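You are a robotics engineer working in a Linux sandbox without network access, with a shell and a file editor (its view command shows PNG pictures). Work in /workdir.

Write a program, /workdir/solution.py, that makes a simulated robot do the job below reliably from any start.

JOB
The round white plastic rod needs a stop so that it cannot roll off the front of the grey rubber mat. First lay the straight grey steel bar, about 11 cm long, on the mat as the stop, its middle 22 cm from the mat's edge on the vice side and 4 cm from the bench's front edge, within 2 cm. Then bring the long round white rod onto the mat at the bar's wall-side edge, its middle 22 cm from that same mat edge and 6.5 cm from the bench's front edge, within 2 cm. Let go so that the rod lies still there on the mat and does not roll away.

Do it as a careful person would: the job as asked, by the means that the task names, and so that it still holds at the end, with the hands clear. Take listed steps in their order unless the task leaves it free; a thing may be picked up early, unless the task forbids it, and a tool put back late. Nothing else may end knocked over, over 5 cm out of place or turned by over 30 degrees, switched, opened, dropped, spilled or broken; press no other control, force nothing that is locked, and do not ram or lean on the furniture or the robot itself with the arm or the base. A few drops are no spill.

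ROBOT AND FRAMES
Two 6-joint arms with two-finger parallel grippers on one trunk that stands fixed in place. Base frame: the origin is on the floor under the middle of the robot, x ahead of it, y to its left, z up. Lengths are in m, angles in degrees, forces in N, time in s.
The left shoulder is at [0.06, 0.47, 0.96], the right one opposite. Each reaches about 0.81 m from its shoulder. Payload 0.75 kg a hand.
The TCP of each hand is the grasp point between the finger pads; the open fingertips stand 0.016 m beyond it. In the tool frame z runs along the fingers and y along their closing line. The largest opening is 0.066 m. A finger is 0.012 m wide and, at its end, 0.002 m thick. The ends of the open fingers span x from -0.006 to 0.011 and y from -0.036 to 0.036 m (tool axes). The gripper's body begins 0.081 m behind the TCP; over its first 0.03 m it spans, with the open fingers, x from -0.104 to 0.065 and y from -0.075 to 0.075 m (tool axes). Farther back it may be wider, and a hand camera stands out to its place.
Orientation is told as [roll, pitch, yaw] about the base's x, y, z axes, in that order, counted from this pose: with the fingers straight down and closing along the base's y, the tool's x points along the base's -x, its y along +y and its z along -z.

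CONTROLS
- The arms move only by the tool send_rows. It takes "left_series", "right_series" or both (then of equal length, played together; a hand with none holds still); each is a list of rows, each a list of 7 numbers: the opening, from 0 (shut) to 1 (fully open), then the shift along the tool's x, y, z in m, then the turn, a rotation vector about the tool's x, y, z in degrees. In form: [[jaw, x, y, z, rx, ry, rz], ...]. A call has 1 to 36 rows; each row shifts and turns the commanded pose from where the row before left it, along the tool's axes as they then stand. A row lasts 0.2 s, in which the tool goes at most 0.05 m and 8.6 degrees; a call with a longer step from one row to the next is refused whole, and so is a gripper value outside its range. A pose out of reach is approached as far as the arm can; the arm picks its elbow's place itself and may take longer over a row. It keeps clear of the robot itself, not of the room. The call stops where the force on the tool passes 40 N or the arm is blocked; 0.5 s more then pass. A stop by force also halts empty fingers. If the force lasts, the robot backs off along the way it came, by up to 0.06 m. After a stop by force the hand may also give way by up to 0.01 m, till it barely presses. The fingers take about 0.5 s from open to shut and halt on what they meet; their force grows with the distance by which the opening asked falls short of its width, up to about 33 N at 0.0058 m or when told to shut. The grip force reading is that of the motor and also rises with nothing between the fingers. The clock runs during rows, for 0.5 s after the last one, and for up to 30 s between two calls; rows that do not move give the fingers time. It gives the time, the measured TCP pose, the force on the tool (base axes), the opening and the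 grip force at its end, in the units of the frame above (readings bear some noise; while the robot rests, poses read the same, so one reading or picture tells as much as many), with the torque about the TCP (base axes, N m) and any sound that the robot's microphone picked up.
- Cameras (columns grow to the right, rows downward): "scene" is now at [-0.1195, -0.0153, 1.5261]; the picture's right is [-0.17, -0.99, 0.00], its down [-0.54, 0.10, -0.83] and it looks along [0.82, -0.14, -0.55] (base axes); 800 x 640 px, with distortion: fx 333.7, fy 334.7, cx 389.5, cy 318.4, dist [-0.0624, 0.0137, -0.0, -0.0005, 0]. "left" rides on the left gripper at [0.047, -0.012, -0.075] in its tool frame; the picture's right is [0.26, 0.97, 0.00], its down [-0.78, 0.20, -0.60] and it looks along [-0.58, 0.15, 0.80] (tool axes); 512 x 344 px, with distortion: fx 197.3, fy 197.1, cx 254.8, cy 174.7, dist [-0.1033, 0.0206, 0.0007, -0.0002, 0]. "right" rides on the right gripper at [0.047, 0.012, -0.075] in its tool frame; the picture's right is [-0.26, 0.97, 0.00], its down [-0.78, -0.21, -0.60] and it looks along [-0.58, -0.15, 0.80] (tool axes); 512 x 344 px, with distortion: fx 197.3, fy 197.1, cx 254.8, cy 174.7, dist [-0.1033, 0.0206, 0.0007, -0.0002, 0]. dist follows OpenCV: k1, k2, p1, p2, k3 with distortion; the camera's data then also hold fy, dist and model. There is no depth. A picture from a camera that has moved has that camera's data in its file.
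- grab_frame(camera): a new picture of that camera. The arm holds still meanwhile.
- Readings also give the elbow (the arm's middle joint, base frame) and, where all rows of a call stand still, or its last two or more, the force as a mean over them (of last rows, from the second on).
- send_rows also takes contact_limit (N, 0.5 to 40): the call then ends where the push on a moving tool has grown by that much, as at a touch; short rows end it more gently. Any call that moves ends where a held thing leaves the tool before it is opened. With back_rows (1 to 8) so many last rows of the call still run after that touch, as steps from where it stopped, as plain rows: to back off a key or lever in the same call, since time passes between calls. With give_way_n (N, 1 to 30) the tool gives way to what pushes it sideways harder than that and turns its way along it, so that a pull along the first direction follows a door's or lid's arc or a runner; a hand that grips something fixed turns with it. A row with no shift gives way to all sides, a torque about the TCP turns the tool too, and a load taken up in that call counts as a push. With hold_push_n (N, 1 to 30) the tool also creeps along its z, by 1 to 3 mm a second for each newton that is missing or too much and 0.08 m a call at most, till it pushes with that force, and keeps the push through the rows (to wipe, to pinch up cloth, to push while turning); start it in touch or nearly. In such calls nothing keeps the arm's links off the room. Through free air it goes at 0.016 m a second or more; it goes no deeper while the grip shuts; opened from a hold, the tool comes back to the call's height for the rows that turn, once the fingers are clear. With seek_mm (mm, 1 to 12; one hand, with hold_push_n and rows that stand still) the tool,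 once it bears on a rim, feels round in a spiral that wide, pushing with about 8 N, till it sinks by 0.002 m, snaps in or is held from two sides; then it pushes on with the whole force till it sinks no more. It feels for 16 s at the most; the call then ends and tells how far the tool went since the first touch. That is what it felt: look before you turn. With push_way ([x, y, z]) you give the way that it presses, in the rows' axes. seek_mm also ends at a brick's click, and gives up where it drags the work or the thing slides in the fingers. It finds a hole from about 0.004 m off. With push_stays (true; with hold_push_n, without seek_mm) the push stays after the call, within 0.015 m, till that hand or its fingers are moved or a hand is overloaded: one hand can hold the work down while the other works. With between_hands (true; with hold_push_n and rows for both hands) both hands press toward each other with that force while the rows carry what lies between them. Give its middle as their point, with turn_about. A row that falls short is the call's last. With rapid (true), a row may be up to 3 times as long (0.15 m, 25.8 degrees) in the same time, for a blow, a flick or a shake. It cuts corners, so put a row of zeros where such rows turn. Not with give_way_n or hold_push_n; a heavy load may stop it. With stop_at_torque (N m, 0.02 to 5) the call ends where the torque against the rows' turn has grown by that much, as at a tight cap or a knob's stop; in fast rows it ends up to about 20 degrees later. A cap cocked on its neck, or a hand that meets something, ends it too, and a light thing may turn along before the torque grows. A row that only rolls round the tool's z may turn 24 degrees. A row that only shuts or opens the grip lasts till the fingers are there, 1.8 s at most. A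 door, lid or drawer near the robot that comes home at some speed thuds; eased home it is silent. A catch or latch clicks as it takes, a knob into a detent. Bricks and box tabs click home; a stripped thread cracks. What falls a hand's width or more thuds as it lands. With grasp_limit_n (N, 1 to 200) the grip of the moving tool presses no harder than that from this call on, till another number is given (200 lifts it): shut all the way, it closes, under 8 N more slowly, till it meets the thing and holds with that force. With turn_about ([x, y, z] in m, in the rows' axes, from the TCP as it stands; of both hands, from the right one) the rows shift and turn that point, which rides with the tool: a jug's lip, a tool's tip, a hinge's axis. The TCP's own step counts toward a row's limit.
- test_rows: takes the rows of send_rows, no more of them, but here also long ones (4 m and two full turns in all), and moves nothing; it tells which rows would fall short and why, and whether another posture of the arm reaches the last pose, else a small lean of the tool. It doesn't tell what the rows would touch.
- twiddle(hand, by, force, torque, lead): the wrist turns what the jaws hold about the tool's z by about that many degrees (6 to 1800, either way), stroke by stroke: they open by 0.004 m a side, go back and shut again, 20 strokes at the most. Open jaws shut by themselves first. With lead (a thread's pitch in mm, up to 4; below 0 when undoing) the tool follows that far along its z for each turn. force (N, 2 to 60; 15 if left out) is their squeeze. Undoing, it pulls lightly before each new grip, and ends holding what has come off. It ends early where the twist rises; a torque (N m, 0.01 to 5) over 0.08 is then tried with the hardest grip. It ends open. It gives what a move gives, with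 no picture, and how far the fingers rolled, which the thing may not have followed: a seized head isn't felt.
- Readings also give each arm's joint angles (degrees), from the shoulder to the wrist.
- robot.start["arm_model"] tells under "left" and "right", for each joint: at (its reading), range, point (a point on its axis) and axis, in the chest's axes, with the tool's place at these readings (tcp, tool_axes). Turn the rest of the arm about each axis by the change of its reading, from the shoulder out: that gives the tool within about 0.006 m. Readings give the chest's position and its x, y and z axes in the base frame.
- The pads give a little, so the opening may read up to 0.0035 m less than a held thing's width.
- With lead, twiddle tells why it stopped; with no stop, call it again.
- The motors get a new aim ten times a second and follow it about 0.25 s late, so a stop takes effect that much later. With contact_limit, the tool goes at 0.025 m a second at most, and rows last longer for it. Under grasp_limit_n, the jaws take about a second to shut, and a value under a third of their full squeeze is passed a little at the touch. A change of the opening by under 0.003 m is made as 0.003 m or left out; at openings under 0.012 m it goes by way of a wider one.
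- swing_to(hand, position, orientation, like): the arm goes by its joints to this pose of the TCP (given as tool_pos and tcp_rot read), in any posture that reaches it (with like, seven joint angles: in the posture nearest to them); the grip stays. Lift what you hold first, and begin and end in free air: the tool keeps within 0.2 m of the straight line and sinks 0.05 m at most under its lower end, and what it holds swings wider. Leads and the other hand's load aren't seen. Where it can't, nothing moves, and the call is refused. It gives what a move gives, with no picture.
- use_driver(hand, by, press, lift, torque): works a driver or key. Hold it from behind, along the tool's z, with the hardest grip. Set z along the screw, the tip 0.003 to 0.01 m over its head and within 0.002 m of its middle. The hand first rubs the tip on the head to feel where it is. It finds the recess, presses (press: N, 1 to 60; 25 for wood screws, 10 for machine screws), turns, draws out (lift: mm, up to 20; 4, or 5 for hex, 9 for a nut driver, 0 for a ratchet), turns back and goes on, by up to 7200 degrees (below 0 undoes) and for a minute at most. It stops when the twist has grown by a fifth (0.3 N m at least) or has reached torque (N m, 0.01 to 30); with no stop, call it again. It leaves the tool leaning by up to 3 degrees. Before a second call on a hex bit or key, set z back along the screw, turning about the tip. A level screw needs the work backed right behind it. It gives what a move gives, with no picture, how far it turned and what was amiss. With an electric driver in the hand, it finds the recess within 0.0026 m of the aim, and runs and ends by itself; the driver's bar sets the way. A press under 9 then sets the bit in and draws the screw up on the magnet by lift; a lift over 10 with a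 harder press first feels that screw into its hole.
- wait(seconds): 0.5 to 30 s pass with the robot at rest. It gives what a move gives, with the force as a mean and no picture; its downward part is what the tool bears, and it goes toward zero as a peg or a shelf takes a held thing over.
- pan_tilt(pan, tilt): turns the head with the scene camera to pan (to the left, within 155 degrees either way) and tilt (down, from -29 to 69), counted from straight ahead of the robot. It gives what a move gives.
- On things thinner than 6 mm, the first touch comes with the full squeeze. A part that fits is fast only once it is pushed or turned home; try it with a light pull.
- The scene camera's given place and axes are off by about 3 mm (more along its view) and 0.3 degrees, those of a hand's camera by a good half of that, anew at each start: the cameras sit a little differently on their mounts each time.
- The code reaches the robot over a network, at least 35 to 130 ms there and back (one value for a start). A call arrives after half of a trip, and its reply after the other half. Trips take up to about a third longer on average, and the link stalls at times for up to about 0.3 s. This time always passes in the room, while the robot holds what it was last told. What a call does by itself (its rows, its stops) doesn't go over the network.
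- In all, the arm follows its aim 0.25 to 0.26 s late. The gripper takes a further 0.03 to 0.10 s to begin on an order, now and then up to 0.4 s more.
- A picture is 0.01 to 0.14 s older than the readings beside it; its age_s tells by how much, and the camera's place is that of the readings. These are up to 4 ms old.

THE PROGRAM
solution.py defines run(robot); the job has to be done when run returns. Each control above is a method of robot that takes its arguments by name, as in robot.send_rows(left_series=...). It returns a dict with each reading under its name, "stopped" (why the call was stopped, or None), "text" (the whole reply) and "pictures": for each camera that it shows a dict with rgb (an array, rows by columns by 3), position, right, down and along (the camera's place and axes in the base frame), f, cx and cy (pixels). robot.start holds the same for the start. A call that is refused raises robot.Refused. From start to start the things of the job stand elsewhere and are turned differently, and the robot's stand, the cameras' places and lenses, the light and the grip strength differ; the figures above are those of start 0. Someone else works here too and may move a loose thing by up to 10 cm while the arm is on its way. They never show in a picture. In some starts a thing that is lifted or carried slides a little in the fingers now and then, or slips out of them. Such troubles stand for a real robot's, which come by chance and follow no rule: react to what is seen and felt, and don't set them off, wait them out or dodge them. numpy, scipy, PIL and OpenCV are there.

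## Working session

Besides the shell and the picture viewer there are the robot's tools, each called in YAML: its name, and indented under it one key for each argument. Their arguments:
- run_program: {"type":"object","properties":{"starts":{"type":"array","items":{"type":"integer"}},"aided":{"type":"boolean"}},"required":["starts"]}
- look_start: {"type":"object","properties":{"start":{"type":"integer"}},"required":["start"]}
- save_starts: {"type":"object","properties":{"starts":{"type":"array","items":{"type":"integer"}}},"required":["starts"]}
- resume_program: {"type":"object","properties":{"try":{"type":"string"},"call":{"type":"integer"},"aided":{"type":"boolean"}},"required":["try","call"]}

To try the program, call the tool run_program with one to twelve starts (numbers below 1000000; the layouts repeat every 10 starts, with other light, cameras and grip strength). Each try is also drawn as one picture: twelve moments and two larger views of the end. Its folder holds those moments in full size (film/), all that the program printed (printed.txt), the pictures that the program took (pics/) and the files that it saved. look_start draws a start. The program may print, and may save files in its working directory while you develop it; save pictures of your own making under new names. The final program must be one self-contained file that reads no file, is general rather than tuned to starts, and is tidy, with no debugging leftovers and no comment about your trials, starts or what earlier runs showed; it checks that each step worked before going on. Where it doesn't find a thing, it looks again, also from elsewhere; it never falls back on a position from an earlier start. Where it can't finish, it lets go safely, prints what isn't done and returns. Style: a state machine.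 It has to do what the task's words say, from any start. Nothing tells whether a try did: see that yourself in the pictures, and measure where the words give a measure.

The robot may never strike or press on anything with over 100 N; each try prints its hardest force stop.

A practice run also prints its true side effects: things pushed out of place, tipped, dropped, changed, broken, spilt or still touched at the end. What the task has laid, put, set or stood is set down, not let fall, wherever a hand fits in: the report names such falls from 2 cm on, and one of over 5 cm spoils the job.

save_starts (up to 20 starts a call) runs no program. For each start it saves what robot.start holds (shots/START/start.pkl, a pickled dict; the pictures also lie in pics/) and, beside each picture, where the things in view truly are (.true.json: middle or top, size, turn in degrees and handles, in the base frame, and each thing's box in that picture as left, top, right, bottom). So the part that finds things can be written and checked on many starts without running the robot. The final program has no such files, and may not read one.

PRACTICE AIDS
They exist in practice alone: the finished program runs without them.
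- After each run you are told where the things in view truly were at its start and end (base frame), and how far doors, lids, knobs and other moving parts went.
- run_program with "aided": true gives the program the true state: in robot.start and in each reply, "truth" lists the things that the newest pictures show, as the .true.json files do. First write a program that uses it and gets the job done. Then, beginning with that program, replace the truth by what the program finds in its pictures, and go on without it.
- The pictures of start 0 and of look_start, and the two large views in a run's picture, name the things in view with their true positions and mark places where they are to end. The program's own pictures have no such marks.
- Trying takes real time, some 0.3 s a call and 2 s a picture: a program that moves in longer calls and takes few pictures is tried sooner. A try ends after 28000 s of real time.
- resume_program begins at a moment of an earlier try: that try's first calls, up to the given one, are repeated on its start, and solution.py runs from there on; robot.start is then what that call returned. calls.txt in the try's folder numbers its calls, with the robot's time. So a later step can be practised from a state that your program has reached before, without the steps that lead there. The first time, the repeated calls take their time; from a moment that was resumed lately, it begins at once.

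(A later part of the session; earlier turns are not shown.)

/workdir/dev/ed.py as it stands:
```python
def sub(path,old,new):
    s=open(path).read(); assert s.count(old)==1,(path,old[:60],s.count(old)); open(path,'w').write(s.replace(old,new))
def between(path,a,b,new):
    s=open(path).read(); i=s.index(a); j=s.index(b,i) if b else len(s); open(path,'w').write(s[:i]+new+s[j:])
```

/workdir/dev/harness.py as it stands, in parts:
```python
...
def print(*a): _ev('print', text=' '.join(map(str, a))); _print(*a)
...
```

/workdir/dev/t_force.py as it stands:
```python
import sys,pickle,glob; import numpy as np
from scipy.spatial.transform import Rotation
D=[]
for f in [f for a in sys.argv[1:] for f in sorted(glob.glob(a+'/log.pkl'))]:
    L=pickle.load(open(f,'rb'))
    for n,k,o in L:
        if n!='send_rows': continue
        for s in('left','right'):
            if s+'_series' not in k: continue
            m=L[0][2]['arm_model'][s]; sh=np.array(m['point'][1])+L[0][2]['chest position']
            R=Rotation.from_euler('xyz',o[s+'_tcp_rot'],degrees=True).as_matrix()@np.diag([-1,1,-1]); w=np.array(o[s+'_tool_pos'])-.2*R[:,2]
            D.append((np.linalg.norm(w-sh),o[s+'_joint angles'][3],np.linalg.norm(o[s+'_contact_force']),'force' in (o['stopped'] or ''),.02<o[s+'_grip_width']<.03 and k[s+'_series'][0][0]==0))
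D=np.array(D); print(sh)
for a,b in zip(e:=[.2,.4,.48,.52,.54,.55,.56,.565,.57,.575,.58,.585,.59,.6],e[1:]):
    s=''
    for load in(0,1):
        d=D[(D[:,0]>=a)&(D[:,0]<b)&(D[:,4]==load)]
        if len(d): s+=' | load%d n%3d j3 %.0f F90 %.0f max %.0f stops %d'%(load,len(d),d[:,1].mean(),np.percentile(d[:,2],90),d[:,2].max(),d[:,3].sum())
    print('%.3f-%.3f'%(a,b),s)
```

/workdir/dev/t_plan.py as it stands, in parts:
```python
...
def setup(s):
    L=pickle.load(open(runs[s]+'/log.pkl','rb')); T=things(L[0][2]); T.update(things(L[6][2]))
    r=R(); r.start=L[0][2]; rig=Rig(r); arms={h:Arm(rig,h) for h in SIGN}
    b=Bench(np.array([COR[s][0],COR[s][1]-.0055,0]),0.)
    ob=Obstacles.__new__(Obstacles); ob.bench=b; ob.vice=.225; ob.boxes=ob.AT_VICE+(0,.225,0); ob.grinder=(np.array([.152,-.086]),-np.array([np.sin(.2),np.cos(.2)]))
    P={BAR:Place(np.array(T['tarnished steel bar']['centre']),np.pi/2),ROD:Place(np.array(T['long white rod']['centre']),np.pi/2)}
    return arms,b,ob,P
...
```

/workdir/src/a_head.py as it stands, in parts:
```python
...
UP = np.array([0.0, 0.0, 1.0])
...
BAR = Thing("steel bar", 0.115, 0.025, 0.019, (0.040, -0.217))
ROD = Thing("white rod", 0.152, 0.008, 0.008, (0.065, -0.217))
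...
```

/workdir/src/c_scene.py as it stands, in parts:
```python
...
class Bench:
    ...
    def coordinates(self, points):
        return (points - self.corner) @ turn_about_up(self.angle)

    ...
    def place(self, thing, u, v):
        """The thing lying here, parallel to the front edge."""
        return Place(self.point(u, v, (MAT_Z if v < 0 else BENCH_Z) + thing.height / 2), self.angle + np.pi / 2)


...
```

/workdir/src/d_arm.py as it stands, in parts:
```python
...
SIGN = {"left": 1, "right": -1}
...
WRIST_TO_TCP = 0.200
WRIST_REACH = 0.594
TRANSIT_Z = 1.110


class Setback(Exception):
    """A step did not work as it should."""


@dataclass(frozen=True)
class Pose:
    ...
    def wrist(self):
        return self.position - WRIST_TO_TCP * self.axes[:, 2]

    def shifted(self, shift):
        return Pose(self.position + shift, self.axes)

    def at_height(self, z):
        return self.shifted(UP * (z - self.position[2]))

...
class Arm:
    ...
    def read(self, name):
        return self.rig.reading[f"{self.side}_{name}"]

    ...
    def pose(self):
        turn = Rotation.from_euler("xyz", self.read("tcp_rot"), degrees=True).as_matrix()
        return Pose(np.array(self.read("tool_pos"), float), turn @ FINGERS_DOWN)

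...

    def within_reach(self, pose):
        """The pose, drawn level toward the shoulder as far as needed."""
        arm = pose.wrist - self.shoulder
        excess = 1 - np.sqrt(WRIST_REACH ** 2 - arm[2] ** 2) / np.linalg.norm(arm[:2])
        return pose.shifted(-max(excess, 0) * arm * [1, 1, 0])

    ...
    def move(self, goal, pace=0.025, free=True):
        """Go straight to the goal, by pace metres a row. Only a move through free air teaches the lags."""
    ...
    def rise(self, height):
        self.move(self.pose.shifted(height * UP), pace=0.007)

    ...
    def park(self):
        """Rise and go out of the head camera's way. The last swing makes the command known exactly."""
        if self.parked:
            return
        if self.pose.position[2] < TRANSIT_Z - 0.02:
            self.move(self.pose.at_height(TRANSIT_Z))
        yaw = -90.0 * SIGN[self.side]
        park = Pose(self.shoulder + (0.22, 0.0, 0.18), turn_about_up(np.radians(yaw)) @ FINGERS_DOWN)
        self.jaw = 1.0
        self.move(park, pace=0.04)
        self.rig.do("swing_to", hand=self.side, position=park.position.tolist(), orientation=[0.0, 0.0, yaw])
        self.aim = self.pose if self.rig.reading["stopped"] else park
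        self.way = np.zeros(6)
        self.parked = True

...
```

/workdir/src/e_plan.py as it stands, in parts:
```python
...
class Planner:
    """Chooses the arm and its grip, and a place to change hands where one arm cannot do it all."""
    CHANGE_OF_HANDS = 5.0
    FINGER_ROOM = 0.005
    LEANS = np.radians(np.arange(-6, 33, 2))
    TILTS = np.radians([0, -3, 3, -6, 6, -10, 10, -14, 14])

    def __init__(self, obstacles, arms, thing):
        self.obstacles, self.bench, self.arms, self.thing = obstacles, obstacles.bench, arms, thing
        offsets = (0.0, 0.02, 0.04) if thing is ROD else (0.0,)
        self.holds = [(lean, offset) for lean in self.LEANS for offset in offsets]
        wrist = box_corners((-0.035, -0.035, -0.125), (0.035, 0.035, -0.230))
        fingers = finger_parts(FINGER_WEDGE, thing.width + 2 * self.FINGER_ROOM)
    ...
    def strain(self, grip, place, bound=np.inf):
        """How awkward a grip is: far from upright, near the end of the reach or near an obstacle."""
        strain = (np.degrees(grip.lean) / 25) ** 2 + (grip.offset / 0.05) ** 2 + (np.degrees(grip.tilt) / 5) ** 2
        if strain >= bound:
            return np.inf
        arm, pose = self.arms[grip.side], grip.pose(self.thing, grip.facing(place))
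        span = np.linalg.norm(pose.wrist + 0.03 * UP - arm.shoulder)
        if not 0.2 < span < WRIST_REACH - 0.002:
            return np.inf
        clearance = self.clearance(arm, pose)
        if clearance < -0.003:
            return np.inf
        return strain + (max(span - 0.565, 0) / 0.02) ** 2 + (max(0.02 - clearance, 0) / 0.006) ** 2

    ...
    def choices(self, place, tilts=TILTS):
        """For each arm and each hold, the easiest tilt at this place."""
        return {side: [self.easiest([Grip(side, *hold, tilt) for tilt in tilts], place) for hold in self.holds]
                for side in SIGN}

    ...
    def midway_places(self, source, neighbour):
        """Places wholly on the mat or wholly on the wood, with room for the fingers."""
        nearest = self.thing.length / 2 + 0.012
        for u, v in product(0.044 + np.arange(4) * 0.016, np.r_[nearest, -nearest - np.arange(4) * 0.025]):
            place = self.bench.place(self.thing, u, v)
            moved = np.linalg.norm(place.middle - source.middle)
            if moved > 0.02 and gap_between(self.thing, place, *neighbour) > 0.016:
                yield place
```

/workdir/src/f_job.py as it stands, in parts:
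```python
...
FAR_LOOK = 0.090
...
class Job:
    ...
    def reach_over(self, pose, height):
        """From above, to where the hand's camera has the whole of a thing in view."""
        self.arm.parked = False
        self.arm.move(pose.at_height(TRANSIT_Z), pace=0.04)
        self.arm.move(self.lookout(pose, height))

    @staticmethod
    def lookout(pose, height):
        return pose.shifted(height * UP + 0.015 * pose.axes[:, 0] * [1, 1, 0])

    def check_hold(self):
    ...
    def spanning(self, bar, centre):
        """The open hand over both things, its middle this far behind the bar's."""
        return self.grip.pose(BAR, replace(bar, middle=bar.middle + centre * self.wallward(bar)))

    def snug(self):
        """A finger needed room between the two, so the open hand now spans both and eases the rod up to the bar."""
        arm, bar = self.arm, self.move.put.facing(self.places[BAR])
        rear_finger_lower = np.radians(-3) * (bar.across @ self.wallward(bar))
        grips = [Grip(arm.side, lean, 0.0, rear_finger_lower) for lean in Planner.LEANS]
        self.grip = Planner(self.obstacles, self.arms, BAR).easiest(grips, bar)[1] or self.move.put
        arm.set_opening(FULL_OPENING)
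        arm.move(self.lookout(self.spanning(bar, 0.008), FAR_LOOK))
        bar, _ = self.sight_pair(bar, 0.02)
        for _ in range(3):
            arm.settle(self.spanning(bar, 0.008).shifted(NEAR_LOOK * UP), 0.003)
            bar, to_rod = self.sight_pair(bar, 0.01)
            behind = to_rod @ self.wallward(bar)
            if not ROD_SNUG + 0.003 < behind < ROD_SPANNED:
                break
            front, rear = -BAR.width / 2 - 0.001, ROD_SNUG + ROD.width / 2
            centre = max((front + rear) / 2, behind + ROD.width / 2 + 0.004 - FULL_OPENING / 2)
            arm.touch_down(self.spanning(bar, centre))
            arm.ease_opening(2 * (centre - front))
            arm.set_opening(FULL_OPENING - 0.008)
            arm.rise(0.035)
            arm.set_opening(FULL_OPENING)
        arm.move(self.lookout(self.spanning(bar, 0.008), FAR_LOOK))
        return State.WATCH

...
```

```bash
cd /workdir && python dev/t_plan.py; cat dev/harness.py dev/rep.py; python dev/t_force.py 'runs/00[5-9]*'
```

```text
0 bar | r off 0.00 c6.0 lean 32 tilt 6 0 to [ 0.04  -0.217] span 0.588 0.376 clr 0.020 0.029 0.9s
0 rod | r off 0.02 c3.3 lean 24 tilt 0 3 to [ 0.065 -0.217] span 0.580 0.395 clr 0.065 0.017 0.3s
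1 bar | l off 0.00 c1.1 lean 14 tilt 0 0 to [ 0.04  -0.217] span 0.398 0.459 clr 0.016 0.028 0.1s
1 rod | l off 0.00 c0.0 lean 0 tilt 0 0 to [ 0.065 -0.217] span 0.315 0.512 clr 0.084 0.024 0.3s
2 bar | l off 0.00 c0.0 lean 0 tilt 0 0 to [ 0.04  -0.217] span 0.449 0.564 clr 0.021 0.038 0.1s
2 rod | l off 0.00 c0.1 lean 4 tilt 0 0 to [ 0.065 -0.217] span 0.369 0.568 clr 0.043 0.025 0.4s
3 bar | l off 0.00 c0.0 lean 0 tilt 0 0 to [ 0.04  -0.217] span 0.387 0.498 clr 0.023 0.038 0.1s
3 rod | l off 0.00 c0.0 lean 0 tilt 0 0 to [ 0.065 -0.217] span 0.315 0.512 clr 0.083 0.024 0.2s
4 bar | l off 0.00 c8.3 lean 22 tilt 0 0 to [ 0.044 -0.12 ] span 0.514 0.575 clr 0.037 0.034 | r off 0.00 c1.5 lean 20 tilt 0 0 to [ 0.04  -0.217] span 0.574 0.509 clr 0.025 0.034 0.7s
4 rod | l off 0.02 c10.8 lean 18 tilt 0 -3 to [ 0.076 -0.113] span 0.432 0.581 clr 0.017 0.031 | r off 0.02 c3.2 lean 20 tilt 3 0 to [ 0.065 -0.217] span 0.578 0.516 clr 0.016 0.017 1.4s
5 bar | l off 0.00 c0.0 lean 0 tilt 0 0 to [ 0.04  -0.217] span 0.459 0.564 clr 0.036 0.038 0.1s
5 rod | l off 0.00 c0.1 lean 4 tilt 0 0 to [ 0.065 -0.217] span 0.354 0.568 clr 0.041 0.025 0.4s
6 bar | l off 0.00 c9.3 lean 30 tilt 0 -3 to [ 0.044 -0.07 ] span 0.544 0.582 clr 0.025 0.054 | r off 0.00 c0.3 lean 8 tilt 0 0 to [ 0.04  -0.217] span 0.571 0.481 clr 0.034 0.037 0.6s
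6 rod | r off 0.04 c8.6 lean 28 tilt 6 3 to [ 0.065 -0.217] span 0.591 0.441 clr 0.054 0.013 1.0s
7 bar | l off 0.00 c0.0 lean 0 tilt 0 0 to [ 0.04  -0.217] span 0.335 0.471 clr 0.052 0.038 0.0s
7 rod | l off 0.00 c0.0 lean 0 tilt 0 0 to [ 0.065 -0.217] span 0.277 0.484 clr 0.052 0.024 0.2s
8 bar | l off 0.00 c13.1 lean 26 tilt 6 -6 to [ 0.044 -0.07 ] span 0.490 0.587 clr 0.012 0.058 | r off 0.00 c0.3 lean 8 tilt 0 0 to [ 0.04  -0.217] span 0.571 0.481 clr 0.034 0.037 0.8s
8 rod | r off 0.04 c6.2 lean 26 tilt 3 3 to [ 0.065 -0.217] span 0.585 0.444 clr 0.068 0.014 1.5s
9 bar | l off 0.00 c13.5 lean 28 tilt -3 -3 to [0.092 0.07 ] span 0.579 0.591 clr 0.017 0.022 | r off 0.00 c2.8 lean 24 tilt 3 0 to [ 0.04  -0.217] span 0.580 0.420 clr 0.021 0.033 0.7s
9 rod | r off 0.02 c2.8 lean 20 tilt 3 0 to [ 0.065 -0.217] span 0.580 0.443 clr 0.055 0.017 0.3s
347


# ======== development harness (not in the final program)
import pickle as _pickle, traceback as _tb
_LOG = []
_EV = []
class _Spy:
    def __init__(s, robot):
        s._r = robot; s.start = robot.start; s.Refused = robot.Refused; _LOG.append(('start', {}, robot.start))
    def __getattr__(s, n):
        def f(**k):
            o = getattr(s._r, n)(**k); _LOG.append((n, k, o)); return o
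        return f
def _ev(kind, **k): _EV.append(dict(kind=kind, i=len(_LOG) - 1, **k))
def _pl(p): return None if p is None else (np.array(p.middle), float(p.angle), float(p.score))
_vinit = View.__init__
def _vi(s, picture): _vinit(s, picture); s.index = len(_LOG) - 1
View.__init__ = _vi
_fit = Outline.fit
_frames = Outline.frames
def _fr(s, g): s.guess = g[0]; return _frames(s, g)
Outline.frames = _fr
def _f(s, *a, **k):
    p = _fit(s, *a, **k)
    _ev('fit', view=s.view.index, thing=s.thing.name, guess=s.guess, place=_pl(p), expected=_pl(s.expected),
        px=[s.view.project(np.linspace(e[0][0], e[1][0], 12)) for e in s.edges(s.guess[None])], clear=np.packbits(s.view.clear > 0))
    return p
Outline.fit = _f
_move = Arm.move
def _m(s, goal, *a, **k):
    q0 = s.angles_for(s.pose); l0 = s.angles_for(s.aim) - q0; p0 = s.pose.position
    try: _move(s, goal, *a, **k)
    finally:
        q1 = s.angles_for(s.pose); g = s.within_reach(goal)
        _ev('move', side=s.side, q0=q0, l0=l0, q1=q1, l1=s.angles_for(s.aim) - q1, qt=s.angles_for(g), p0=p0, p1=s.pose.position,
            err=g.offset_to(s.pose), J=s.forward(q1)[1], free=k.get('free', True), learned=s.learned.copy(), jaw=s.jaw, w=s.opening, F=s.read('contact_force'))
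Arm.move = _m
def _wrap(name):
    fn = getattr(Job, name)
    def g(s):
        _ev('state', name=name)
        r = fn(s)
        if name == 'survey' and s.bench is not None:
            _ev('survey', corner=s.bench.corner, angle=s.bench.angle,  places={t.name: _pl(p) for t, p in s.places.items()})
        if name == 'plan' and r is State.APPROACH:
            m = s.move; _ev('plan', text='%s %s off %.2f lean %.0f tilt %.0f %.0f to %s' % (s.thing.name, m.pick.side, m.pick.offset, *np.degrees([m.pick.lean, m.pick.tilt, m.put.tilt]), s.bench.coordinates(m.target.middle)[:2].round(3)))
        return r
    setattr(Job, name, g)
for _s in State:
    if _s is not State.DONE: _wrap(_s.name.lower())
_print = print
def print(*a): _ev('print', text=' '.join(map(str, a))); _print(*a)
def run(robot):
    try: Job(_Spy(robot)).run()
    finally:
        _pickle.dump(_LOG, open('log.pkl', 'wb')); _pickle.dump(_EV, open('ev.pkl', 'wb'))
"""rep.py RUN [m] : events of a run; m adds the moves; writes pics/m.png with the fits"""
import sys,pickle; sys.path.insert(0,'/workdir/dev')
import numpy as np, cv2
from vis import things; from mont import mont; from kin import COR
np.set_printoptions(precision=1,suppress=True,linewidth=220,formatter={'float':lambda x:'%5.1f'%x})
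f=sys.argv[1]; L=pickle.load(open(f+'/log.pkl','rb')); E=pickle.load(open(f+'/ev.pkl','rb')); cor=np.array(COR[int(f.split('start')[1])%10])
NM={'steel bar':'tarnished steel bar','white rod':'long white rod'}
def tr(i,n):
    if 'truth' not in L[i][2]: return ''
    t=things(L[i][2]).get(NM[n])
    return ' TRUE %s z%.1f %.1f'%((np.array(t['centre'][:2])-cor)*1e3,t['centre'][2]*1e3,t['yaw']) if t else ''
ims={}
for i,(n,k,o) in enumerate(L):
    if n=='grab_frame' and k['camera']!='scene': ims[i]=o['pictures'][k['camera']]['rgb'].copy()
for e in E:
    k=e['kind']; i=e['i']; lo=[int(a) for a in sys.argv[2:] if a.isdigit()]
    if lo and (i<lo[0] or len(lo)>1 and i>lo[1]): continue
    if k=='state': 
        if 'm' in sys.argv: print(i,e['name'].upper())
    elif k in('print','plan'): print(i,'  >>',e['text'])
    elif k=='survey': print(i,'  survey',(e['corner'][:2]-cor)*1e3,*['| %s %s'%(n[-3:],'None' if p is None else '%s %.1f s%.2f'%((p[0][:2]-e['corner'][:2])*1e3,(np.degrees(p[1]))%180-180,p[2]))+tr(i,n) for n,p in e['places'].items()])
    elif k=='fit' and e['view'] in ims:
        p=e['place']; print(i,'  fit',e['thing'][-3:],'%.2f'%p[2],e['guess']*[1e3,1e3,57.3,1e3,57.3,57.3],'at',(p[0][:2]-cor)*1e3,'%.1f'%(np.degrees(p[1])%180-180),tr(e['view'],e['thing']))
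        im=ims[e['view']]; c=np.unpackbits(e['clear'])[:im.shape[0]*im.shape[1]].reshape(im.shape[:2]); im[c==0,2]=110
        for uv in e['px']: cv2.polylines(im,[np.round(uv*16).astype(np.int32)],False,(255,0,0),1,cv2.LINE_AA,4)
    elif k=='move' and 'm' in sys.argv: print(i,'   ',e['side'][0],'free' if e['free'] else 'STEP',(e['p1']-[*cor,.88])*1e3,'err',e['err']*[1e3,1e3,1e3,57.3,57.3,57.3],'w%.1f'%(e['w']*1e3),'Fz',e['F'][2], 'q' in sys.argv and 'dq %s lag %s'%(np.degrees(e['q1']-e['q0']),np.degrees(e['l1'])*10) or '')
for i,im in ims.items(): cv2.putText(im,str(i),(5,335),0,1,(255,255,0),2)
lo=[int(a) for a in sys.argv[2:] if a.isdigit()]+[0]
ims=[im for i,im in ims.items() if i>=lo[0]][:15]
if ims: mont(ims,'/workdir/pics/m.png',5,.7)
print('calls',len(L),'time',[o['time'] for n,k,o in L if 'time' in o][-1])
[ 0.0601 -0.47    0.9601]
0.200-0.400  | load0 n144 j3 121 F90 15 max 29 stops 2 | load1 n 14 j3 115 F90 18 max 18 stops 0
0.400-0.480  | load0 n175 j3 97 F90 16 max 20 stops 0 | load1 n 45 j3 91 F90 19 max 23 stops 0
0.480-0.520  | load0 n156 j3 78 F90 20 max 24 stops 0 | load1 n 58 j3 79 F90 23 max 27 stops 0
0.520-0.540  | load0 n 19 j3 70 F90 25 max 26 stops 0 | load1 n  1 j3 73 F90 14 max 14 stops 0
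0.540-0.550  | load0 n  4 j3 63 F90 25 max 26 stops 0 | load1 n  4 j3 61 F90 26 max 27 stops 0
0.550-0.560  | load0 n 30 j3 58 F90 23 max 24 stops 0 | load1 n 12 j3 58 F90 30 max 30 stops 0
0.560-0.565  | load0 n 32 j3 55 F90 27 max 30 stops 0 | load1 n  4 j3 55 F90 26 max 30 stops 0
0.565-0.570  | load0 n 29 j3 52 F90 31 max 34 stops 0 | load1 n  3 j3 53 F90 14 max 14 stops 0
0.570-0.575  | load0 n 61 j3 50 F90 34 max 36 stops 0 | load1 n 10 j3 50 F90 31 max 32 stops 0
0.575-0.580  | load0 n 73 j3 46 F90 32 max 36 stops 0 | load1 n 17 j3 46 F90 34 max 38 stops 0
0.580-0.585  | load0 n 34 j3 43 F90 32 max 36 stops 0 | load1 n  6 j3 43 F90 39 max 39 stops 0
0.585-0.590  | load0 n 18 j3 39 F90 37 max 39 stops 2 | load1 n 11 j3 38 F90 33 max 39 stops 3
0.590-0.600  | load0 n 98 j3 34 F90 35 max 38 stops 2 | load1 n 23 j3 35 F90 35 max 39 stops 7
```

View /workdir/start0/pics/000_scene.png

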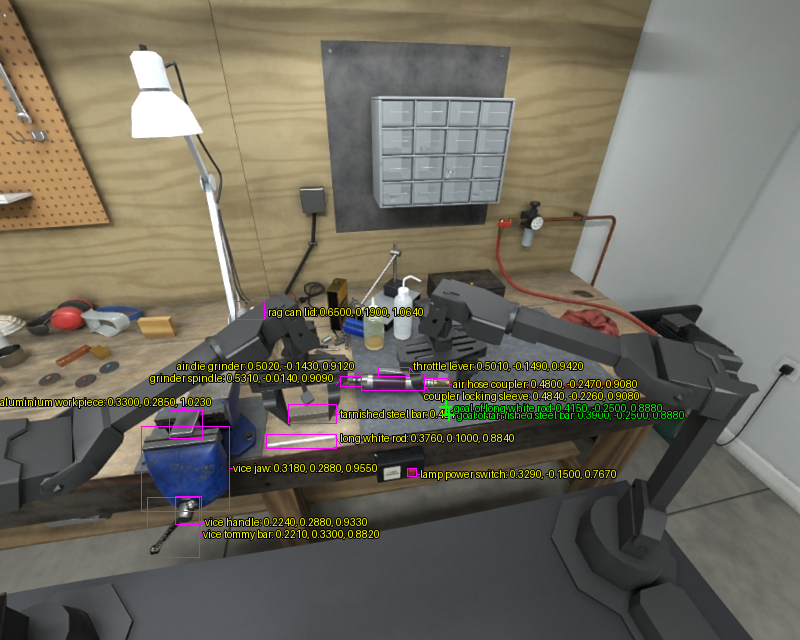

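```bash
cd /workdir && cp -r src dev/src_ctx3 && cat dev/ed.py && python - <<'E'
import sys; sys.path.insert(0,'dev')
from ed import *
sub('src/d_arm.py','WRIST_REACH = 0.594','WRIST_REACH = 0.580')
sub('src/e_plan.py','np.arange(-6, 33, 2)','np.arange(-6, 39, 2)')
sub('src/e_plan.py','(max(span - 0.565, 0) / 0.02) ** 2','(max(span - 0.555, 0) / 0.02) ** 2')
between('src/e_plan.py','''        """Places wholly on the mat''','''            place = self.bench.place(self.thing, u, v)''','''        """Places where the thing lies flat, wholly on the wood or mostly on the mat, with room for the fingers."""
        on_wood = self.thing.length / 2 + 0.012
        for u, v in product(0.032 + np.arange(5) * 0.015, np.r_[on_wood, -0.025 - np.arange(6) * 0.022]):
''')
E
sed -n 112,130p src/e_plan.py; python dev/t_plan.py
```

```text
def sub(path,old,new):
    s=open(path).read(); assert s.count(old)==1,(path,old[:60],s.count(old)); open(path,'w').write(s.replace(old,new))
def between(path,a,b,new):
    s=open(path).read(); i=s.index(a); j=s.index(b,i) if b else len(s); open(path,'w').write(s[:i]+new+s[j:])
                cost = first.cost + self.CHANGE_OF_HANDS + second.cost
                if cost < best.cost:
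                    best = replace(first, cost=cost)
        if not np.isfinite(best.cost):
            return None
        return replace(best, source=best.pick.facing(best.source), target=best.put.facing(best.target))

    def midway_places(self, source, neighbour):
        """Places where the thing lies flat, wholly on the wood or mostly on the mat, with room for the fingers."""
        on_wood = self.thing.length / 2 + 0.012
        for u, v in product(0.032 + np.arange(5) * 0.015, np.r_[on_wood, -0.025 - np.arange(6) * 0.022]):
            place = self.bench.place(self.thing, u, v)
            moved = np.linalg.norm(place.middle - source.middle)
            if moved > 0.02 and gap_between(self.thing, place, *neighbour) > 0.016:
                yield place
0 bar | r off 0.00 c7.5 lean 36 tilt 6 0 to [ 0.04  -0.217] span 0.578 0.369 clr 0.015 0.026 1.2s
0 rod | r off 0.02 c4.0 lean 26 tilt 3 3 to [ 0.065 -0.217] span 0.568 0.392 clr 0.068 0.017 0.4s
1 bar | l off 0.00 c1.1 lean 14 tilt 0 0 to [ 0.04  -0.217] span 0.398 0.459 clr 0.016 0.028 0.1s
1 rod | l off 0.00 c0.0 lean 0 tilt 0 0 to [ 0.065 -0.217] span 0.315 0.512 clr 0.084 0.024 0.2s
2 bar | l off 0.00 c0.0 lean 2 tilt 0 0 to [ 0.04  -0.217] span 0.447 0.558 clr 0.022 0.039 0.0s
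2 rod | l off 0.00 c0.2 lean 8 tilt 0 0 to [ 0.065 -0.217] span 0.367 0.557 clr 0.035 0.025 0.3s
3 bar | l off 0.00 c0.0 lean 0 tilt 0 0 to [ 0.04  -0.217] span 0.387 0.498 clr 0.023 0.038 0.0s
3 rod | l off 0.00 c0.0 lean 0 tilt 0 0 to [ 0.065 -0.217] span 0.315 0.512 clr 0.083 0.024 0.2s
4 bar | l off 0.00 c8.5 lean 22 tilt 0 0 to [ 0.032 -0.113] span 0.514 0.563 clr 0.037 0.045 | r off 0.00 c1.8 lean 22 tilt 0 0 to [ 0.04  -0.217] span 0.565 0.504 clr 0.030 0.033 0.6s
4 rod | l off 0.00 c10.0 lean 6 tilt 0 0 to [ 0.032 -0.047] span 0.462 0.560 clr 0.060 0.053 | r off 0.02 c4.8 lean 28 tilt 3 3 to [ 0.065 -0.217] span 0.573 0.490 clr 0.032 0.016 1.6s
5 bar | l off 0.00 c0.0 lean 2 tilt 0 0 to [ 0.04  -0.217] span 0.458 0.558 clr 0.035 0.039 0.1s
5 rod | l off 0.00 c0.2 lean 8 tilt 0 0 to [ 0.065 -0.217] span 0.352 0.557 clr 0.033 0.025 0.5s
6 bar | l off 0.00 c9.5 lean 32 tilt 0 -3 to [ 0.032 -0.069] span 0.540 0.569 clr 0.019 0.063 | r off 0.00 c0.3 lean 10 tilt 0 0 to [ 0.04  -0.217] span 0.558 0.477 clr 0.041 0.036 1.0s
6 rod | l off 0.02 c7.9 lean 20 tilt 0 0 to [ 0.032 -0.025] span 0.492 0.561 clr 0.033 0.068 | r off 0.02 c1.2 lean 14 tilt 0 0 to [ 0.065 -0.217] span 0.563 0.480 clr 0.041 0.018 3.0s
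7 bar | l off 0.00 c0.0 lean 0 tilt 0 0 to [ 0.04  -0.217] span 0.335 0.471 clr 0.052 0.038 0.1s
7 rod | l off 0.00 c0.0 lean 0 tilt 0 0 to [ 0.065 -0.217] span 0.277 0.484 clr 0.052 0.024 0.5s
8 bar | l off 0.00 c13.0 lean 22 tilt 3 -6 to [ 0.062 -0.025] span 0.491 0.577 clr 0.014 0.052 | r off 0.00 c2.4 lean 24 tilt 3 0 to [ 0.04  -0.217] span 0.565 0.450 clr 0.020 0.033 1.2s
8 rod | r off 0.04 c7.7 lean 30 tilt 3 3 to [ 0.065 -0.217] span 0.573 0.439 clr 0.065 0.011 3.0s
9 bar | l off 0.00 c19.3 lean 32 tilt -3 -6 to [0.092 0.07 ] span 0.571 0.575 clr 0.010 0.014 | r off 0.00 c3.5 lean 28 tilt 3 0 to [ 0.04  -0.217] span 0.571 0.415 clr 0.020 0.031 1.1s
9 rod | r off 0.02 c3.5 lean 24 tilt 3 3 to [ 0.065 -0.217] span 0.569 0.429 clr 0.052 0.017 0.2s
347
```

```bash
cd /workdir && cat > dev/t_cov.py <<'E'
import sys; sys.path.insert(0,'dev')
from t_plan import *
s=int(sys.argv[1]); arms,b,ob,P=setup(s)
print('layout',s,'corner',b.corner[:2],'bar',b.coordinates(P[BAR].middle).round(3),'rod',b.coordinates(P[ROD].middle).round(3))
for th in(BAR,ROD):
    pl=Planner(ob,arms,th); vs=np.arange(.18,-.13,-.02)
    print(th.name,'  v:',' '.join('%7.0f'%(v*1e3) for v in vs))
    for u in np.arange(.02,.21,.02):
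        row=[]
        for v in vs:
            c=pl.choices(b.place(th,u,v)); t=''
            for side in SIGN:
                st,g=min(c[side],key=lambda x:x[0]); t+='  -' if g is None else '%s%2d'%(side[0],min(st,99))
            row.append(t)
        print('  u %3.0f       '%(u*1e3),'  '.join(row))
E
(python dev/t_cov.py 9; python dev/t_cov.py 6)> /tmp/a.txt & (python dev/t_cov.py 0; python dev/t_cov.py 8|head -1; python dev/t_cov.py 4 | head -1) > /tmp/b.txt; wait; cat /tmp/a.txt /tmp/b.txt
```

```text
layout 9 corner [ 0.4    -0.0855] bar [0.128 0.134 0.889] rod [0.047 0.122 0.884]
steel bar   v:     180     160     140     120     100      80      60      40      20       0     -20     -40     -60     -80    -100    -120
  u  20        l 0r 3  l 0r 2  l 0r 1  l 0r 1  l 0r 0  l 0r 0  l 1r 0  l 1r 0  l 2r 0  l 3r 0  l 6r 0    -r 0    -r 0    -r 0    -r 0    -r 0
  u  40        l 0r 7  l 0r 3  l 0r 2  l 0r 1  l 0r 1  l 1r 0  l 1r 0  l 2r 0  l 2r 0  l 4r 0  l11r 0    -r 0    -r 0    -r 0    -r 0    -r 0
  u  60        l 1  -  l 0r 6  l 0r 3  l 0r 2  l 1r 1  l 1r 1  l 2r 0  l 2r 0  l 3r 0  l10r 0    -r 0    -r 0    -r 0    -r 0    -r 0    -r 0
  u  80        l 0  -  l 0r11  l 0r 6  l 1r 3  l 1r 2  l 2r 1  l 3r 1  l 4r 1  l 7r 0    -r 0    -r 0    -r 0    -r 0    -r 0    -r 1    -r 2
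  u 100        l 2  -  l 1  -  l 1r11  l 1r 6  l 2r 4  l 6r 4  l 6r 2  l 8r 1    -r 1    -r 3    -r 3    -r 5    -r 7    -r10    -r13    -r17
  u 120        l 5  -  l 2  -  l 2  -  l 3r14  l 6r12  l12r15  l15r16    -r12    -r 9    -r14    -r18    -  -    -  -    -  -    -  -    -  -
  u 140        l 9  -  l 5  -  l 4  -  l 8  -  l13  -  l23  -    -  -    -  -    -  -    -  -    -  -    -  -    -  -    -  -    -  -    -  -
  u 160        l17  -  l10  -  l 9  -  l16  -    -  -    -  -    -  -    -  -    -  -    -  -    -  -    -  -    -  -    -  -    -  -    -  -
  u 180          -  -  l20  -  l23  -    -  -    -  -    -  -    -  -    -  -    -  -    -  -    -  -    -  -    -  -    -  -    -  -    -  -
  u 200          -  -    -  -    -  -    -  -    -  -    -  -    -  -    -  -    -  -    -  -    -  -    -  -    -  -    -  -    -r16    -r12
white rod   v:     180     160     140     120     100      80      60      40      20       0     -20     -40     -60     -80    -100    -120
  u  20        l 0r 2  l 0r 1  l 0r 1  l 0r 1  l 0r 0  l 0r 0  l 0r 0  l 1r 0  l 1r 0  l 2r 0  l 2r 0  l 3r 0  l 5r 0  l11r 0    -r 0    -r 0
  u  40        l 0r 2  l 0r 2  l 0r 1  l 0r 1  l 0r 1  l 0r 0  l 1r 0  l 1r 0  l 2r 0  l 2r 0  l 3r 0  l 4r 0  l11r 0    -r 0    -r 0    -r 0
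  u  60        l 1r 3  l 0r 2  l 0r 2  l 0r 1  l 0r 1  l 1r 1  l 1r 0  l 2r 0  l 2r 0  l 3r 0  l 4r 0  l 8r 0    -r 0    -r 0    -r 0    -r 0
  u  80        l 0r 5  l 0r 3  l 0r 3  l 0r 2  l 1r 1  l 1r 1  l 2r 1  l 3r 0  l 3r 0  l 5r 0  l 8r 0    -r 0    -r 0    -r 0    -r 0    -r 0
  u 100        l 2r11  l 1r 6  l 1r 4  l 1r 3  l 2r 2  l 2r 2  l 3r 1  l 5r 1  l 7r 1  l 8r 1    -r 1    -r 2    -r 2    -r 4    -r 6    -r 9
  u 120        l 5  -  l 2r13  l 2r10  l 2r 9  l 3r 9  l 4r 7  l 6r 7  l10r 6  l14r 8    -r 9    -r11    -r14    -r17    -  -    -  -    -  -
  u 140        l 9  -  l 6  -  l 5r25  l 5r25  l 5r25  l 7  -  l12r17  l19r16    -r16    -  -    -  -    -  -    -  -    -  -    -  -    -  -
  u 160        l18  -  l11  -  l10  -  l10  -  l10  -  l14  -  l26  -    -  -    -  -    -  -    -  -    -  -    -  -    -  -    -  -    -  -
  u 180          -  -  l22  -  l21  -  l21  -  l22  -    -  -    -  -    -  -    -  -    -  -    -  -    -  -    -  -    -r19    -r14    -r 8
  u 200          -  -    -  -    -  -    -  -    -  -    -  -    -  -    -  -    -  -    -  -    -  -    -r15    -r 8    -r 5    -r 3    -r 2
layout 6 corner [0.4    0.0145] bar [0.11  0.078 0.889] rod [0.045 0.098 0.884]
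steel bar   v:     180     160     140     120     100      80      60      40      20       0     -20     -40     -60     -80    -100    -120
  u  20        l 0  -  l 0  -  l 0  -  l 0  -  l 0r 7  l 0r 3  l 0r 2  l 0r 1  l 0r 1  l 0r 0  l 0r 0  l 1r 0  l 1r 0  l 2r 0  l 3r 0  l 6r 0
  u  40        l 0  -  l 0  -  l 0  -  l 0  -  l 0  -  l 0r 7  l 0r 3  l 0r 2  l 0r 1  l 0r 1  l 1r 0  l 1r 0  l 2r 0  l 3r 0  l 4r 0  l11r 0
  u  60        l 0  -  l 0  -  l 0  -  l 0  -  l 0  -  l 0r11  l 0r 6  l 0r 3  l 0r 2  l 1r 2  l 1r 1  l 2r 1  l 2r 0  l 4r 0  l10r 0    -r 0
  u  80        l 0  -  l 0  -  l 0  -  l 0  -  l 0  -  l 0  -  l 0r11  l 0r 5  l 1r 6  l 1r 5  l 2r 3  l 3r 2  l 4r 2  l10r 2    -r 2    -r 3
  u 100        l 0  -  l 0  -  l 0  -  l 0  -  l 0  -  l 0  -  l 0  -  l 1r12  l 2r12  l 3r10  l 3r10  l 6r10  l12r12    -r13    -r15    -r18
  u 120        l 0  -  l 0  -  l 0  -  l 0  -  l 0  -  l 1  -  l 4  -  l11  -  l14  -  l16  -  l16  -  l25  -    -  -    -  -    -  -    -  -
  u 140        l 0  -  l 0  -  l 0  -  l 1  -  l 1  -  l 2  -  l15  -    -  -    -  -    -  -    -  -    -  -    -  -    -  -    -  -    -  -
  u 160        l 3  -  l 3  -  l 4  -  l 4  -  l 5  -  l 4  -    -  -    -  -    -  -    -  -    -  -    -  -    -  -    -  -    -  -    -  -
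  u 180        l13  -  l14  -  l15  -  l16  -  l12  -  l10  -  l16  -    -  -    -  -    -  -    -  -    -  -    -  -    -  -    -  -    -  -
  u 200          -  -    -  -    -  -    -  -    -  -    -  -    -  -    -  -    -  -    -  -    -  -    -  -    -  -    -  -    -  -    -  -
white rod   v:     180     160     140     120     100      80      60      40      20       0     -20     -40     -60     -80    -100    -120
  u  20        l 0  -  l 0  -  l 0r 7  l 0r 3  l 0r 3  l 0r 2  l 0r 1  l 0r 1  l 0r 1  l 0r 0  l 0r 0  l 0r 0  l 1r 0  l 1r 0  l 2r 0  l 2r 0
  u  40        l 0  -  l 0  -  l 0r11  l 0r 5  l 0r 3  l 0r 2  l 0r 2  l 0r 1  l 0r 1  l 0r 1  l 0r 0  l 1r 0  l 1r 0  l 2r 0  l 2r 0  l 3r 0
  u  60        l 0  -  l 0  -  l 0  -  l 0r11  l 0r 5  l 0r 3  l 0r 3  l 0r 2  l 0r 2  l 0r 1  l 1r 1  l 1r 0  l 2r 0  l 2r 0  l 3r 0  l 4r 0
  u  80        l 0  -  l 0  -  l 0  -  l 0  -  l 0r11  l 0r 7  l 0r 7  l 0r 6  l 0r 5  l 1r 3  l 1r 1  l 2r 1  l 2r 1  l 3r 1  l 4r 1  l 8r 1
  u 100        l 0  -  l 0  -  l 0  -  l 0  -  l 0  -  l 0r12  l 0r11  l 1r 9  l 1r 7  l 1r 7  l 2r 6  l 3r 6  l 3r 6  l 5r 7  l 8r 8    -r10
  u 120        l 0  -  l 0  -  l 0  -  l 0  -  l 0  -  l 0  -  l 1  -  l 1r25  l 2r23  l 5r23  l 6r20  l 9r23  l 9r22  l13  -    -  -    -  -
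  u 140        l 0  -  l 0  -  l 0  -  l 0  -  l 1  -  l 1  -  l 1  -  l 2  -  l 8  -  l21  -    -  -    -  -    -  -    -  -    -  -    -  -
  u 160        l 3  -  l 3  -  l 3  -  l 4  -  l 4  -  l 4  -  l 4  -  l 4  -  l15  -    -  -    -  -    -  -    -  -    -  -    -  -    -  -
  u 180        l12  -  l12  -  l13  -  l13  -  l11  -  l10  -  l10  -  l11  -  l18  -    -  -    -  -    -  -    -  -    -  -    -r18    -r10
  u 200          -  -    -  -    -  -    -  -    -  -    -  -    -  -    -  -    -  -    -  -    -  -    -  -    -  -    -r20    -r14    -r 5
layout 0 corner [ 0.35   -0.0355] bar [0.101 0.11  0.889] rod [0.026 0.136 0.884]
steel bar   v:     180     160     140     120     100      80      60      40      20       0     -20     -40     -60     -80    -100    -120
  u  20        l 0r 7  l 0r 3  l 0r 2  l 0r 1  l 0r 1  l 0r 0  l 0r 0  l 0r 0  l 0r 0  l 0r 0  l 1r 0  l 1r 0  l 2r 0  l 2r 0  l 4r 0    -r 0
  u  40        l 0  -  l 0r 4  l 0r 2  l 0r 2  l 0r 1  l 0r 1  l 0r 0  l 0r 0  l 0r 0  l 0r 0  l 1r 0  l 1r 0  l 2r 0  l 3r 0  l10r 0    -r 0
  u  60        l 0  -  l 0r10  l 0r 3  l 0r 2  l 0r 1  l 0r 1  l 0r 0  l 0r 0  l 0r 0  l 1r 0  l 1r 0  l 2r 0  l 3r 0  l 7r 0    -r 0    -r 0
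  u  80        l 0  -  l 0  -  l 0r 7  l 0r 3  l 0r 2  l 0r 1  l 0r 1  l 0r 0  l 1r 0  l 1r 0  l 2r 0  l 3r 0  l 4r 0  l11r 0    -r 1    -r 2
  u 100        l 0  -  l 0  -  l 0  -  l 0r 7  l 0r 4  l 0r 4  l 0r 2  l 1r 1  l 2r 1  l 3r 3  l 3r 3  l 5r 5  l12r 7    -r10    -r13    -r17
  u 120        l 0  -  l 0  -  l 0  -  l 0r14  l 0r12  l 0r15  l 4r16  l10r12  l14r 8  l16r14  l15r18  l25  -    -  -    -  -    -  -    -  -
  u 140        l 0  -  l 0  -  l 0  -  l 0  -  l 0r24  l 2  -  l15  -    -  -    -  -    -  -    -  -    -  -    -  -    -  -    -  -    -  -
  u 160        l 3  -  l 3  -  l 3  -  l 4  -  l 3  -  l 4  -    -  -    -  -    -  -    -  -    -  -    -  -    -  -    -  -    -  -    -  -
  u 180        l13  -  l13  -  l14  -  l14  -  l 9  -  l 9  -  l14  -    -  -    -  -    -  -    -  -    -  -    -  -    -  -    -  -    -  -
  u 200          -  -    -  -    -  -    -  -    -  -  l17  -  l21  -    -  -    -  -    -  -    -  -    -  -    -  -    -r16    -r11    -r 7
white rod   v:     180     160     140     120     100      80      60      40      20       0     -20     -40     -60     -80    -100    -120
  u  20        l 0r 2  l 0r 2  l 0r 1  l 0r 1  l 0r 0  l 0r 0  l 0r 0  l 0r 0  l 0r 0  l 0r 0  l 0r 0  l 1r 0  l 1r 0  l 2r 0  l 2r 0  l 3r 0
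  u  40        l 0r 3  l 0r 2  l 0r 2  l 0r 1  l 0r 1  l 0r 0  l 0r 0  l 0r 0  l 0r 0  l 0r 0  l 1r 0  l 1r 0  l 1r 0  l 2r 0  l 3r 0  l 3r 0
  u  60        l 0r 3  l 0r 3  l 0r 2  l 0r 1  l 0r 1  l 0r 1  l 0r 0  l 0r 0  l 0r 0  l 0r 0  l 1r 0  l 1r 0  l 2r 0  l 2r 0  l 3r 0  l 5r 0
  u  80        l 0r 7  l 0r 4  l 0r 3  l 0r 2  l 0r 1  l 0r 1  l 0r 1  l 0r 0  l 0r 0  l 1r 0  l 1r 0  l 2r 0  l 2r 0  l 3r 0  l 5r 0  l11r 0
  u 100        l 0r11  l 0r 6  l 0r 4  l 0r 3  l 0r 2  l 0r 2  l 0r 1  l 0r 1  l 1r 1  l 1r 1  l 2r 1  l 2r 1  l 3r 2  l 4r 4  l 8r 6    -r 9
  u 120        l 0  -  l 0r13  l 0r10  l 0r 9  l 0r 9  l 0r 7  l 0r 6  l 1r 6  l 2r 8  l 5r 9  l 6r11  l 8r13  l 9r16  l13  -    -  -    -  -
  u 140        l 0  -  l 0  -  l 0r23  l 0r22  l 0r22  l 1  -  l 1r16  l 1r16  l 8r15  l21  -    -  -    -  -    -  -    -  -    -  -    -  -
  u 160        l 2  -  l 3  -  l 3  -  l 3  -  l 3  -  l 3  -  l 3  -  l 4  -  l14  -    -  -    -  -    -  -    -  -    -  -    -  -    -  -
  u 180        l12  -  l12  -  l12  -  l12  -  l 9  -  l 9  -  l 9  -  l10  -  l15  -    -  -    -  -    -  -    -  -    -r17    -r12    -r 8
  u 200          -  -    -  -    -  -    -  -    -  -  l19  -  l18  -  l18  -  l19  -    -  -    -r12    -r 8    -r 5    -r 3    -r 2    -r 1
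layout 8 corner [0.4    0.0145] bar [0.05  0.137 0.889] rod [0.02  0.094 0.884]
layout 4 corner [0.4    0.1145] bar [0.126 0.124 0.889] rod [0.033 0.118 0.884]
```

```bash
cd /workdir && python - <<'E'
import sys; sys.path.insert(0,'dev')
from ed import *
sub('src/d_arm.py','''WRIST_REACH = 0.580
TRANSIT_Z = 1.110
''','''TRANSIT_Z = 1.110

# From shoulder to wrist. With the arm any straighter, its joints' friction reads as a force that stops it.
EASY_REACH = 0.565
PLANNED_REACH = 0.578
FULL_REACH = 0.584
''')
sub('src/d_arm.py','''    def within_reach(self, pose):''','''    def within_reach(self, pose, reach=FULL_REACH):''')
sub('src/d_arm.py','np.sqrt(WRIST_REACH ** 2','np.sqrt(reach ** 2')
sub('src/d_arm.py','''            self.move(self.pose.at_height(TRANSIT_Z))
''','''            self.move(self.within_reach(self.pose.at_height(TRANSIT_Z), EASY_REACH))
''')
sub('src/d_arm.py','''        self.move(self.pose.shifted(height * UP), pace=0.007)''','''        self.move(self.pose.shifted(height * UP), pace=0.007)''')
sub('src/e_plan.py','WRIST_REACH - 0.002','PLANNED_REACH')
sub('src/e_plan.py','(np.degrees(grip.lean) / 25) ** 2 +','(np.degrees(grip.lean) / 25) ** 4 +')
sub('src/e_plan.py','product(0.032 + np.arange(5) * 0.015, np.r_[on_wood, -0.025 - np.arange(6) * 0.022])','product(0.034 + np.arange(6) * 0.012, np.r_[on_wood + 0.03, on_wood, -0.025 - np.arange(5) * 0.025])')
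sub('src/f_job.py','''        self.arm.move(pose.at_height(TRANSIT_Z), pace=0.04)
        self.arm.move(self.lookout(pose, height))

    @staticmethod
    def lookout(pose, height):
        return pose.shifted(height * UP + 0.015 * pose.axes[:, 0] * [1, 1, 0])
''','''        self.arm.move(self.arm.within_reach(pose.at_height(TRANSIT_Z), EASY_REACH), pace=0.04)
        self.hover(pose, height)

    def hover(self, pose, height):
        lookout = pose.shifted(height * UP + 0.015 * pose.axes[:, 0] * [1, 1, 0])
        self.arm.move(self.arm.within_reach(lookout, PLANNED_REACH))
''')
s=open('src/f_job.py').read()
s=s.replace('arm.move(self.lookout(self.spanning(bar, 0.008), FAR_LOOK))','self.hover(self.spanning(bar, 0.008), FAR_LOOK)')
open('src/f_job.py','w').write(s)
E
python dev/t_plan.py
```

```text
0 bar | l off 0.00 c7.4 lean 12 tilt 0 0 to [0.07 0.07] span 0.550 0.557 clr 0.042 0.048 | r off 0.00 c2.3 lean 22 tilt 3 0 to [ 0.04  -0.217] span 0.572 0.393 clr 0.042 0.033 1.9s
0 rod | r off 0.02 c3.9 lean 24 tilt 3 3 to [ 0.065 -0.217] span 0.574 0.395 clr 0.070 0.017 0.4s
1 bar | l off 0.00 c0.7 lean 16 tilt 0 0 to [ 0.04  -0.217] span 0.397 0.454 clr 0.016 0.026 0.1s
1 rod | l off 0.00 c0.0 lean 0 tilt 0 0 to [ 0.065 -0.217] span 0.315 0.512 clr 0.084 0.024 0.3s
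2 bar | l off 0.00 c0.0 lean 4 tilt 0 0 to [ 0.04  -0.217] span 0.445 0.553 clr 0.023 0.038 0.1s
2 rod | l off 0.00 c0.0 lean 8 tilt 0 0 to [ 0.065 -0.217] span 0.367 0.557 clr 0.035 0.025 0.6s
3 bar | l off 0.00 c0.0 lean 0 tilt 0 0 to [ 0.04  -0.217] span 0.387 0.498 clr 0.023 0.038 0.1s
3 rod | l off 0.00 c0.0 lean 0 tilt 0 0 to [ 0.065 -0.217] span 0.315 0.512 clr 0.083 0.024 0.3s
4 bar | l off 0.00 c7.8 lean 20 tilt 0 -3 to [ 0.034 -0.125] span 0.517 0.571 clr 0.037 0.047 | r off 0.00 c1.0 lean 20 tilt 0 0 to [ 0.04  -0.217] span 0.563 0.509 clr 0.034 0.034 0.7s
4 rod | l off 0.00 c10.0 lean 8 tilt 0 0 to [ 0.034 -0.05 ] span 0.458 0.558 clr 0.056 0.053 | r off 0.02 c4.9 lean 26 tilt 3 3 to [ 0.065 -0.217] span 0.577 0.494 clr 0.032 0.017 2.6s
5 bar | l off 0.00 c0.0 lean 4 tilt 0 0 to [ 0.04  -0.217] span 0.457 0.553 clr 0.034 0.038 0.1s
5 rod | l off 0.00 c0.0 lean 8 tilt 0 0 to [ 0.065 -0.217] span 0.352 0.557 clr 0.033 0.025 0.4s
6 bar | l off 0.00 c11.5 lean 30 tilt 0 -6 to [ 0.034 -0.075] span 0.544 0.574 clr 0.025 0.063 | r off 0.00 c0.1 lean 10 tilt 0 0 to [ 0.04  -0.217] span 0.556 0.477 clr 0.038 0.036 0.7s
6 rod | l off 0.02 c7.1 lean 20 tilt 0 0 to [ 0.034 -0.025] span 0.492 0.563 clr 0.033 0.066 | r off 0.02 c0.8 lean 16 tilt 0 0 to [ 0.065 -0.217] span 0.559 0.477 clr 0.038 0.018 2.4s
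7 bar | l off 0.00 c0.0 lean 0 tilt 0 0 to [ 0.04  -0.217] span 0.335 0.471 clr 0.052 0.038 0.1s
7 rod | l off 0.00 c0.0 lean 0 tilt 0 0 to [ 0.065 -0.217] span 0.277 0.484 clr 0.052 0.024 0.4s
8 bar | l off 0.00 c11.8 lean 22 tilt 3 -6 to [ 0.058 -0.025] span 0.491 0.575 clr 0.014 0.055 | r off 0.00 c1.9 lean 22 tilt 3 0 to [ 0.04  -0.217] span 0.567 0.454 clr 0.025 0.033 1.3s
8 rod | l off 0.02 c7.1 lean 20 tilt 0 0 to [ 0.034 -0.025] span 0.475 0.562 clr 0.037 0.066 | r off 0.02 c0.8 lean 16 tilt 0 0 to [ 0.065 -0.217] span 0.559 0.477 clr 0.038 0.018 3.7s
9 bar | l off 0.00 c16.3 lean 28 tilt -6 -6 to [0.082 0.07 ] span 0.571 0.577 clr 0.016 0.026 | r off 0.00 c2.9 lean 24 tilt 3 0 to [ 0.04  -0.217] span 0.573 0.420 clr 0.030 0.033 1.0s
9 rod | r off 0.02 c3.2 lean 22 tilt 3 0 to [ 0.065 -0.217] span 0.574 0.441 clr 0.054 0.016 0.2s
347
```

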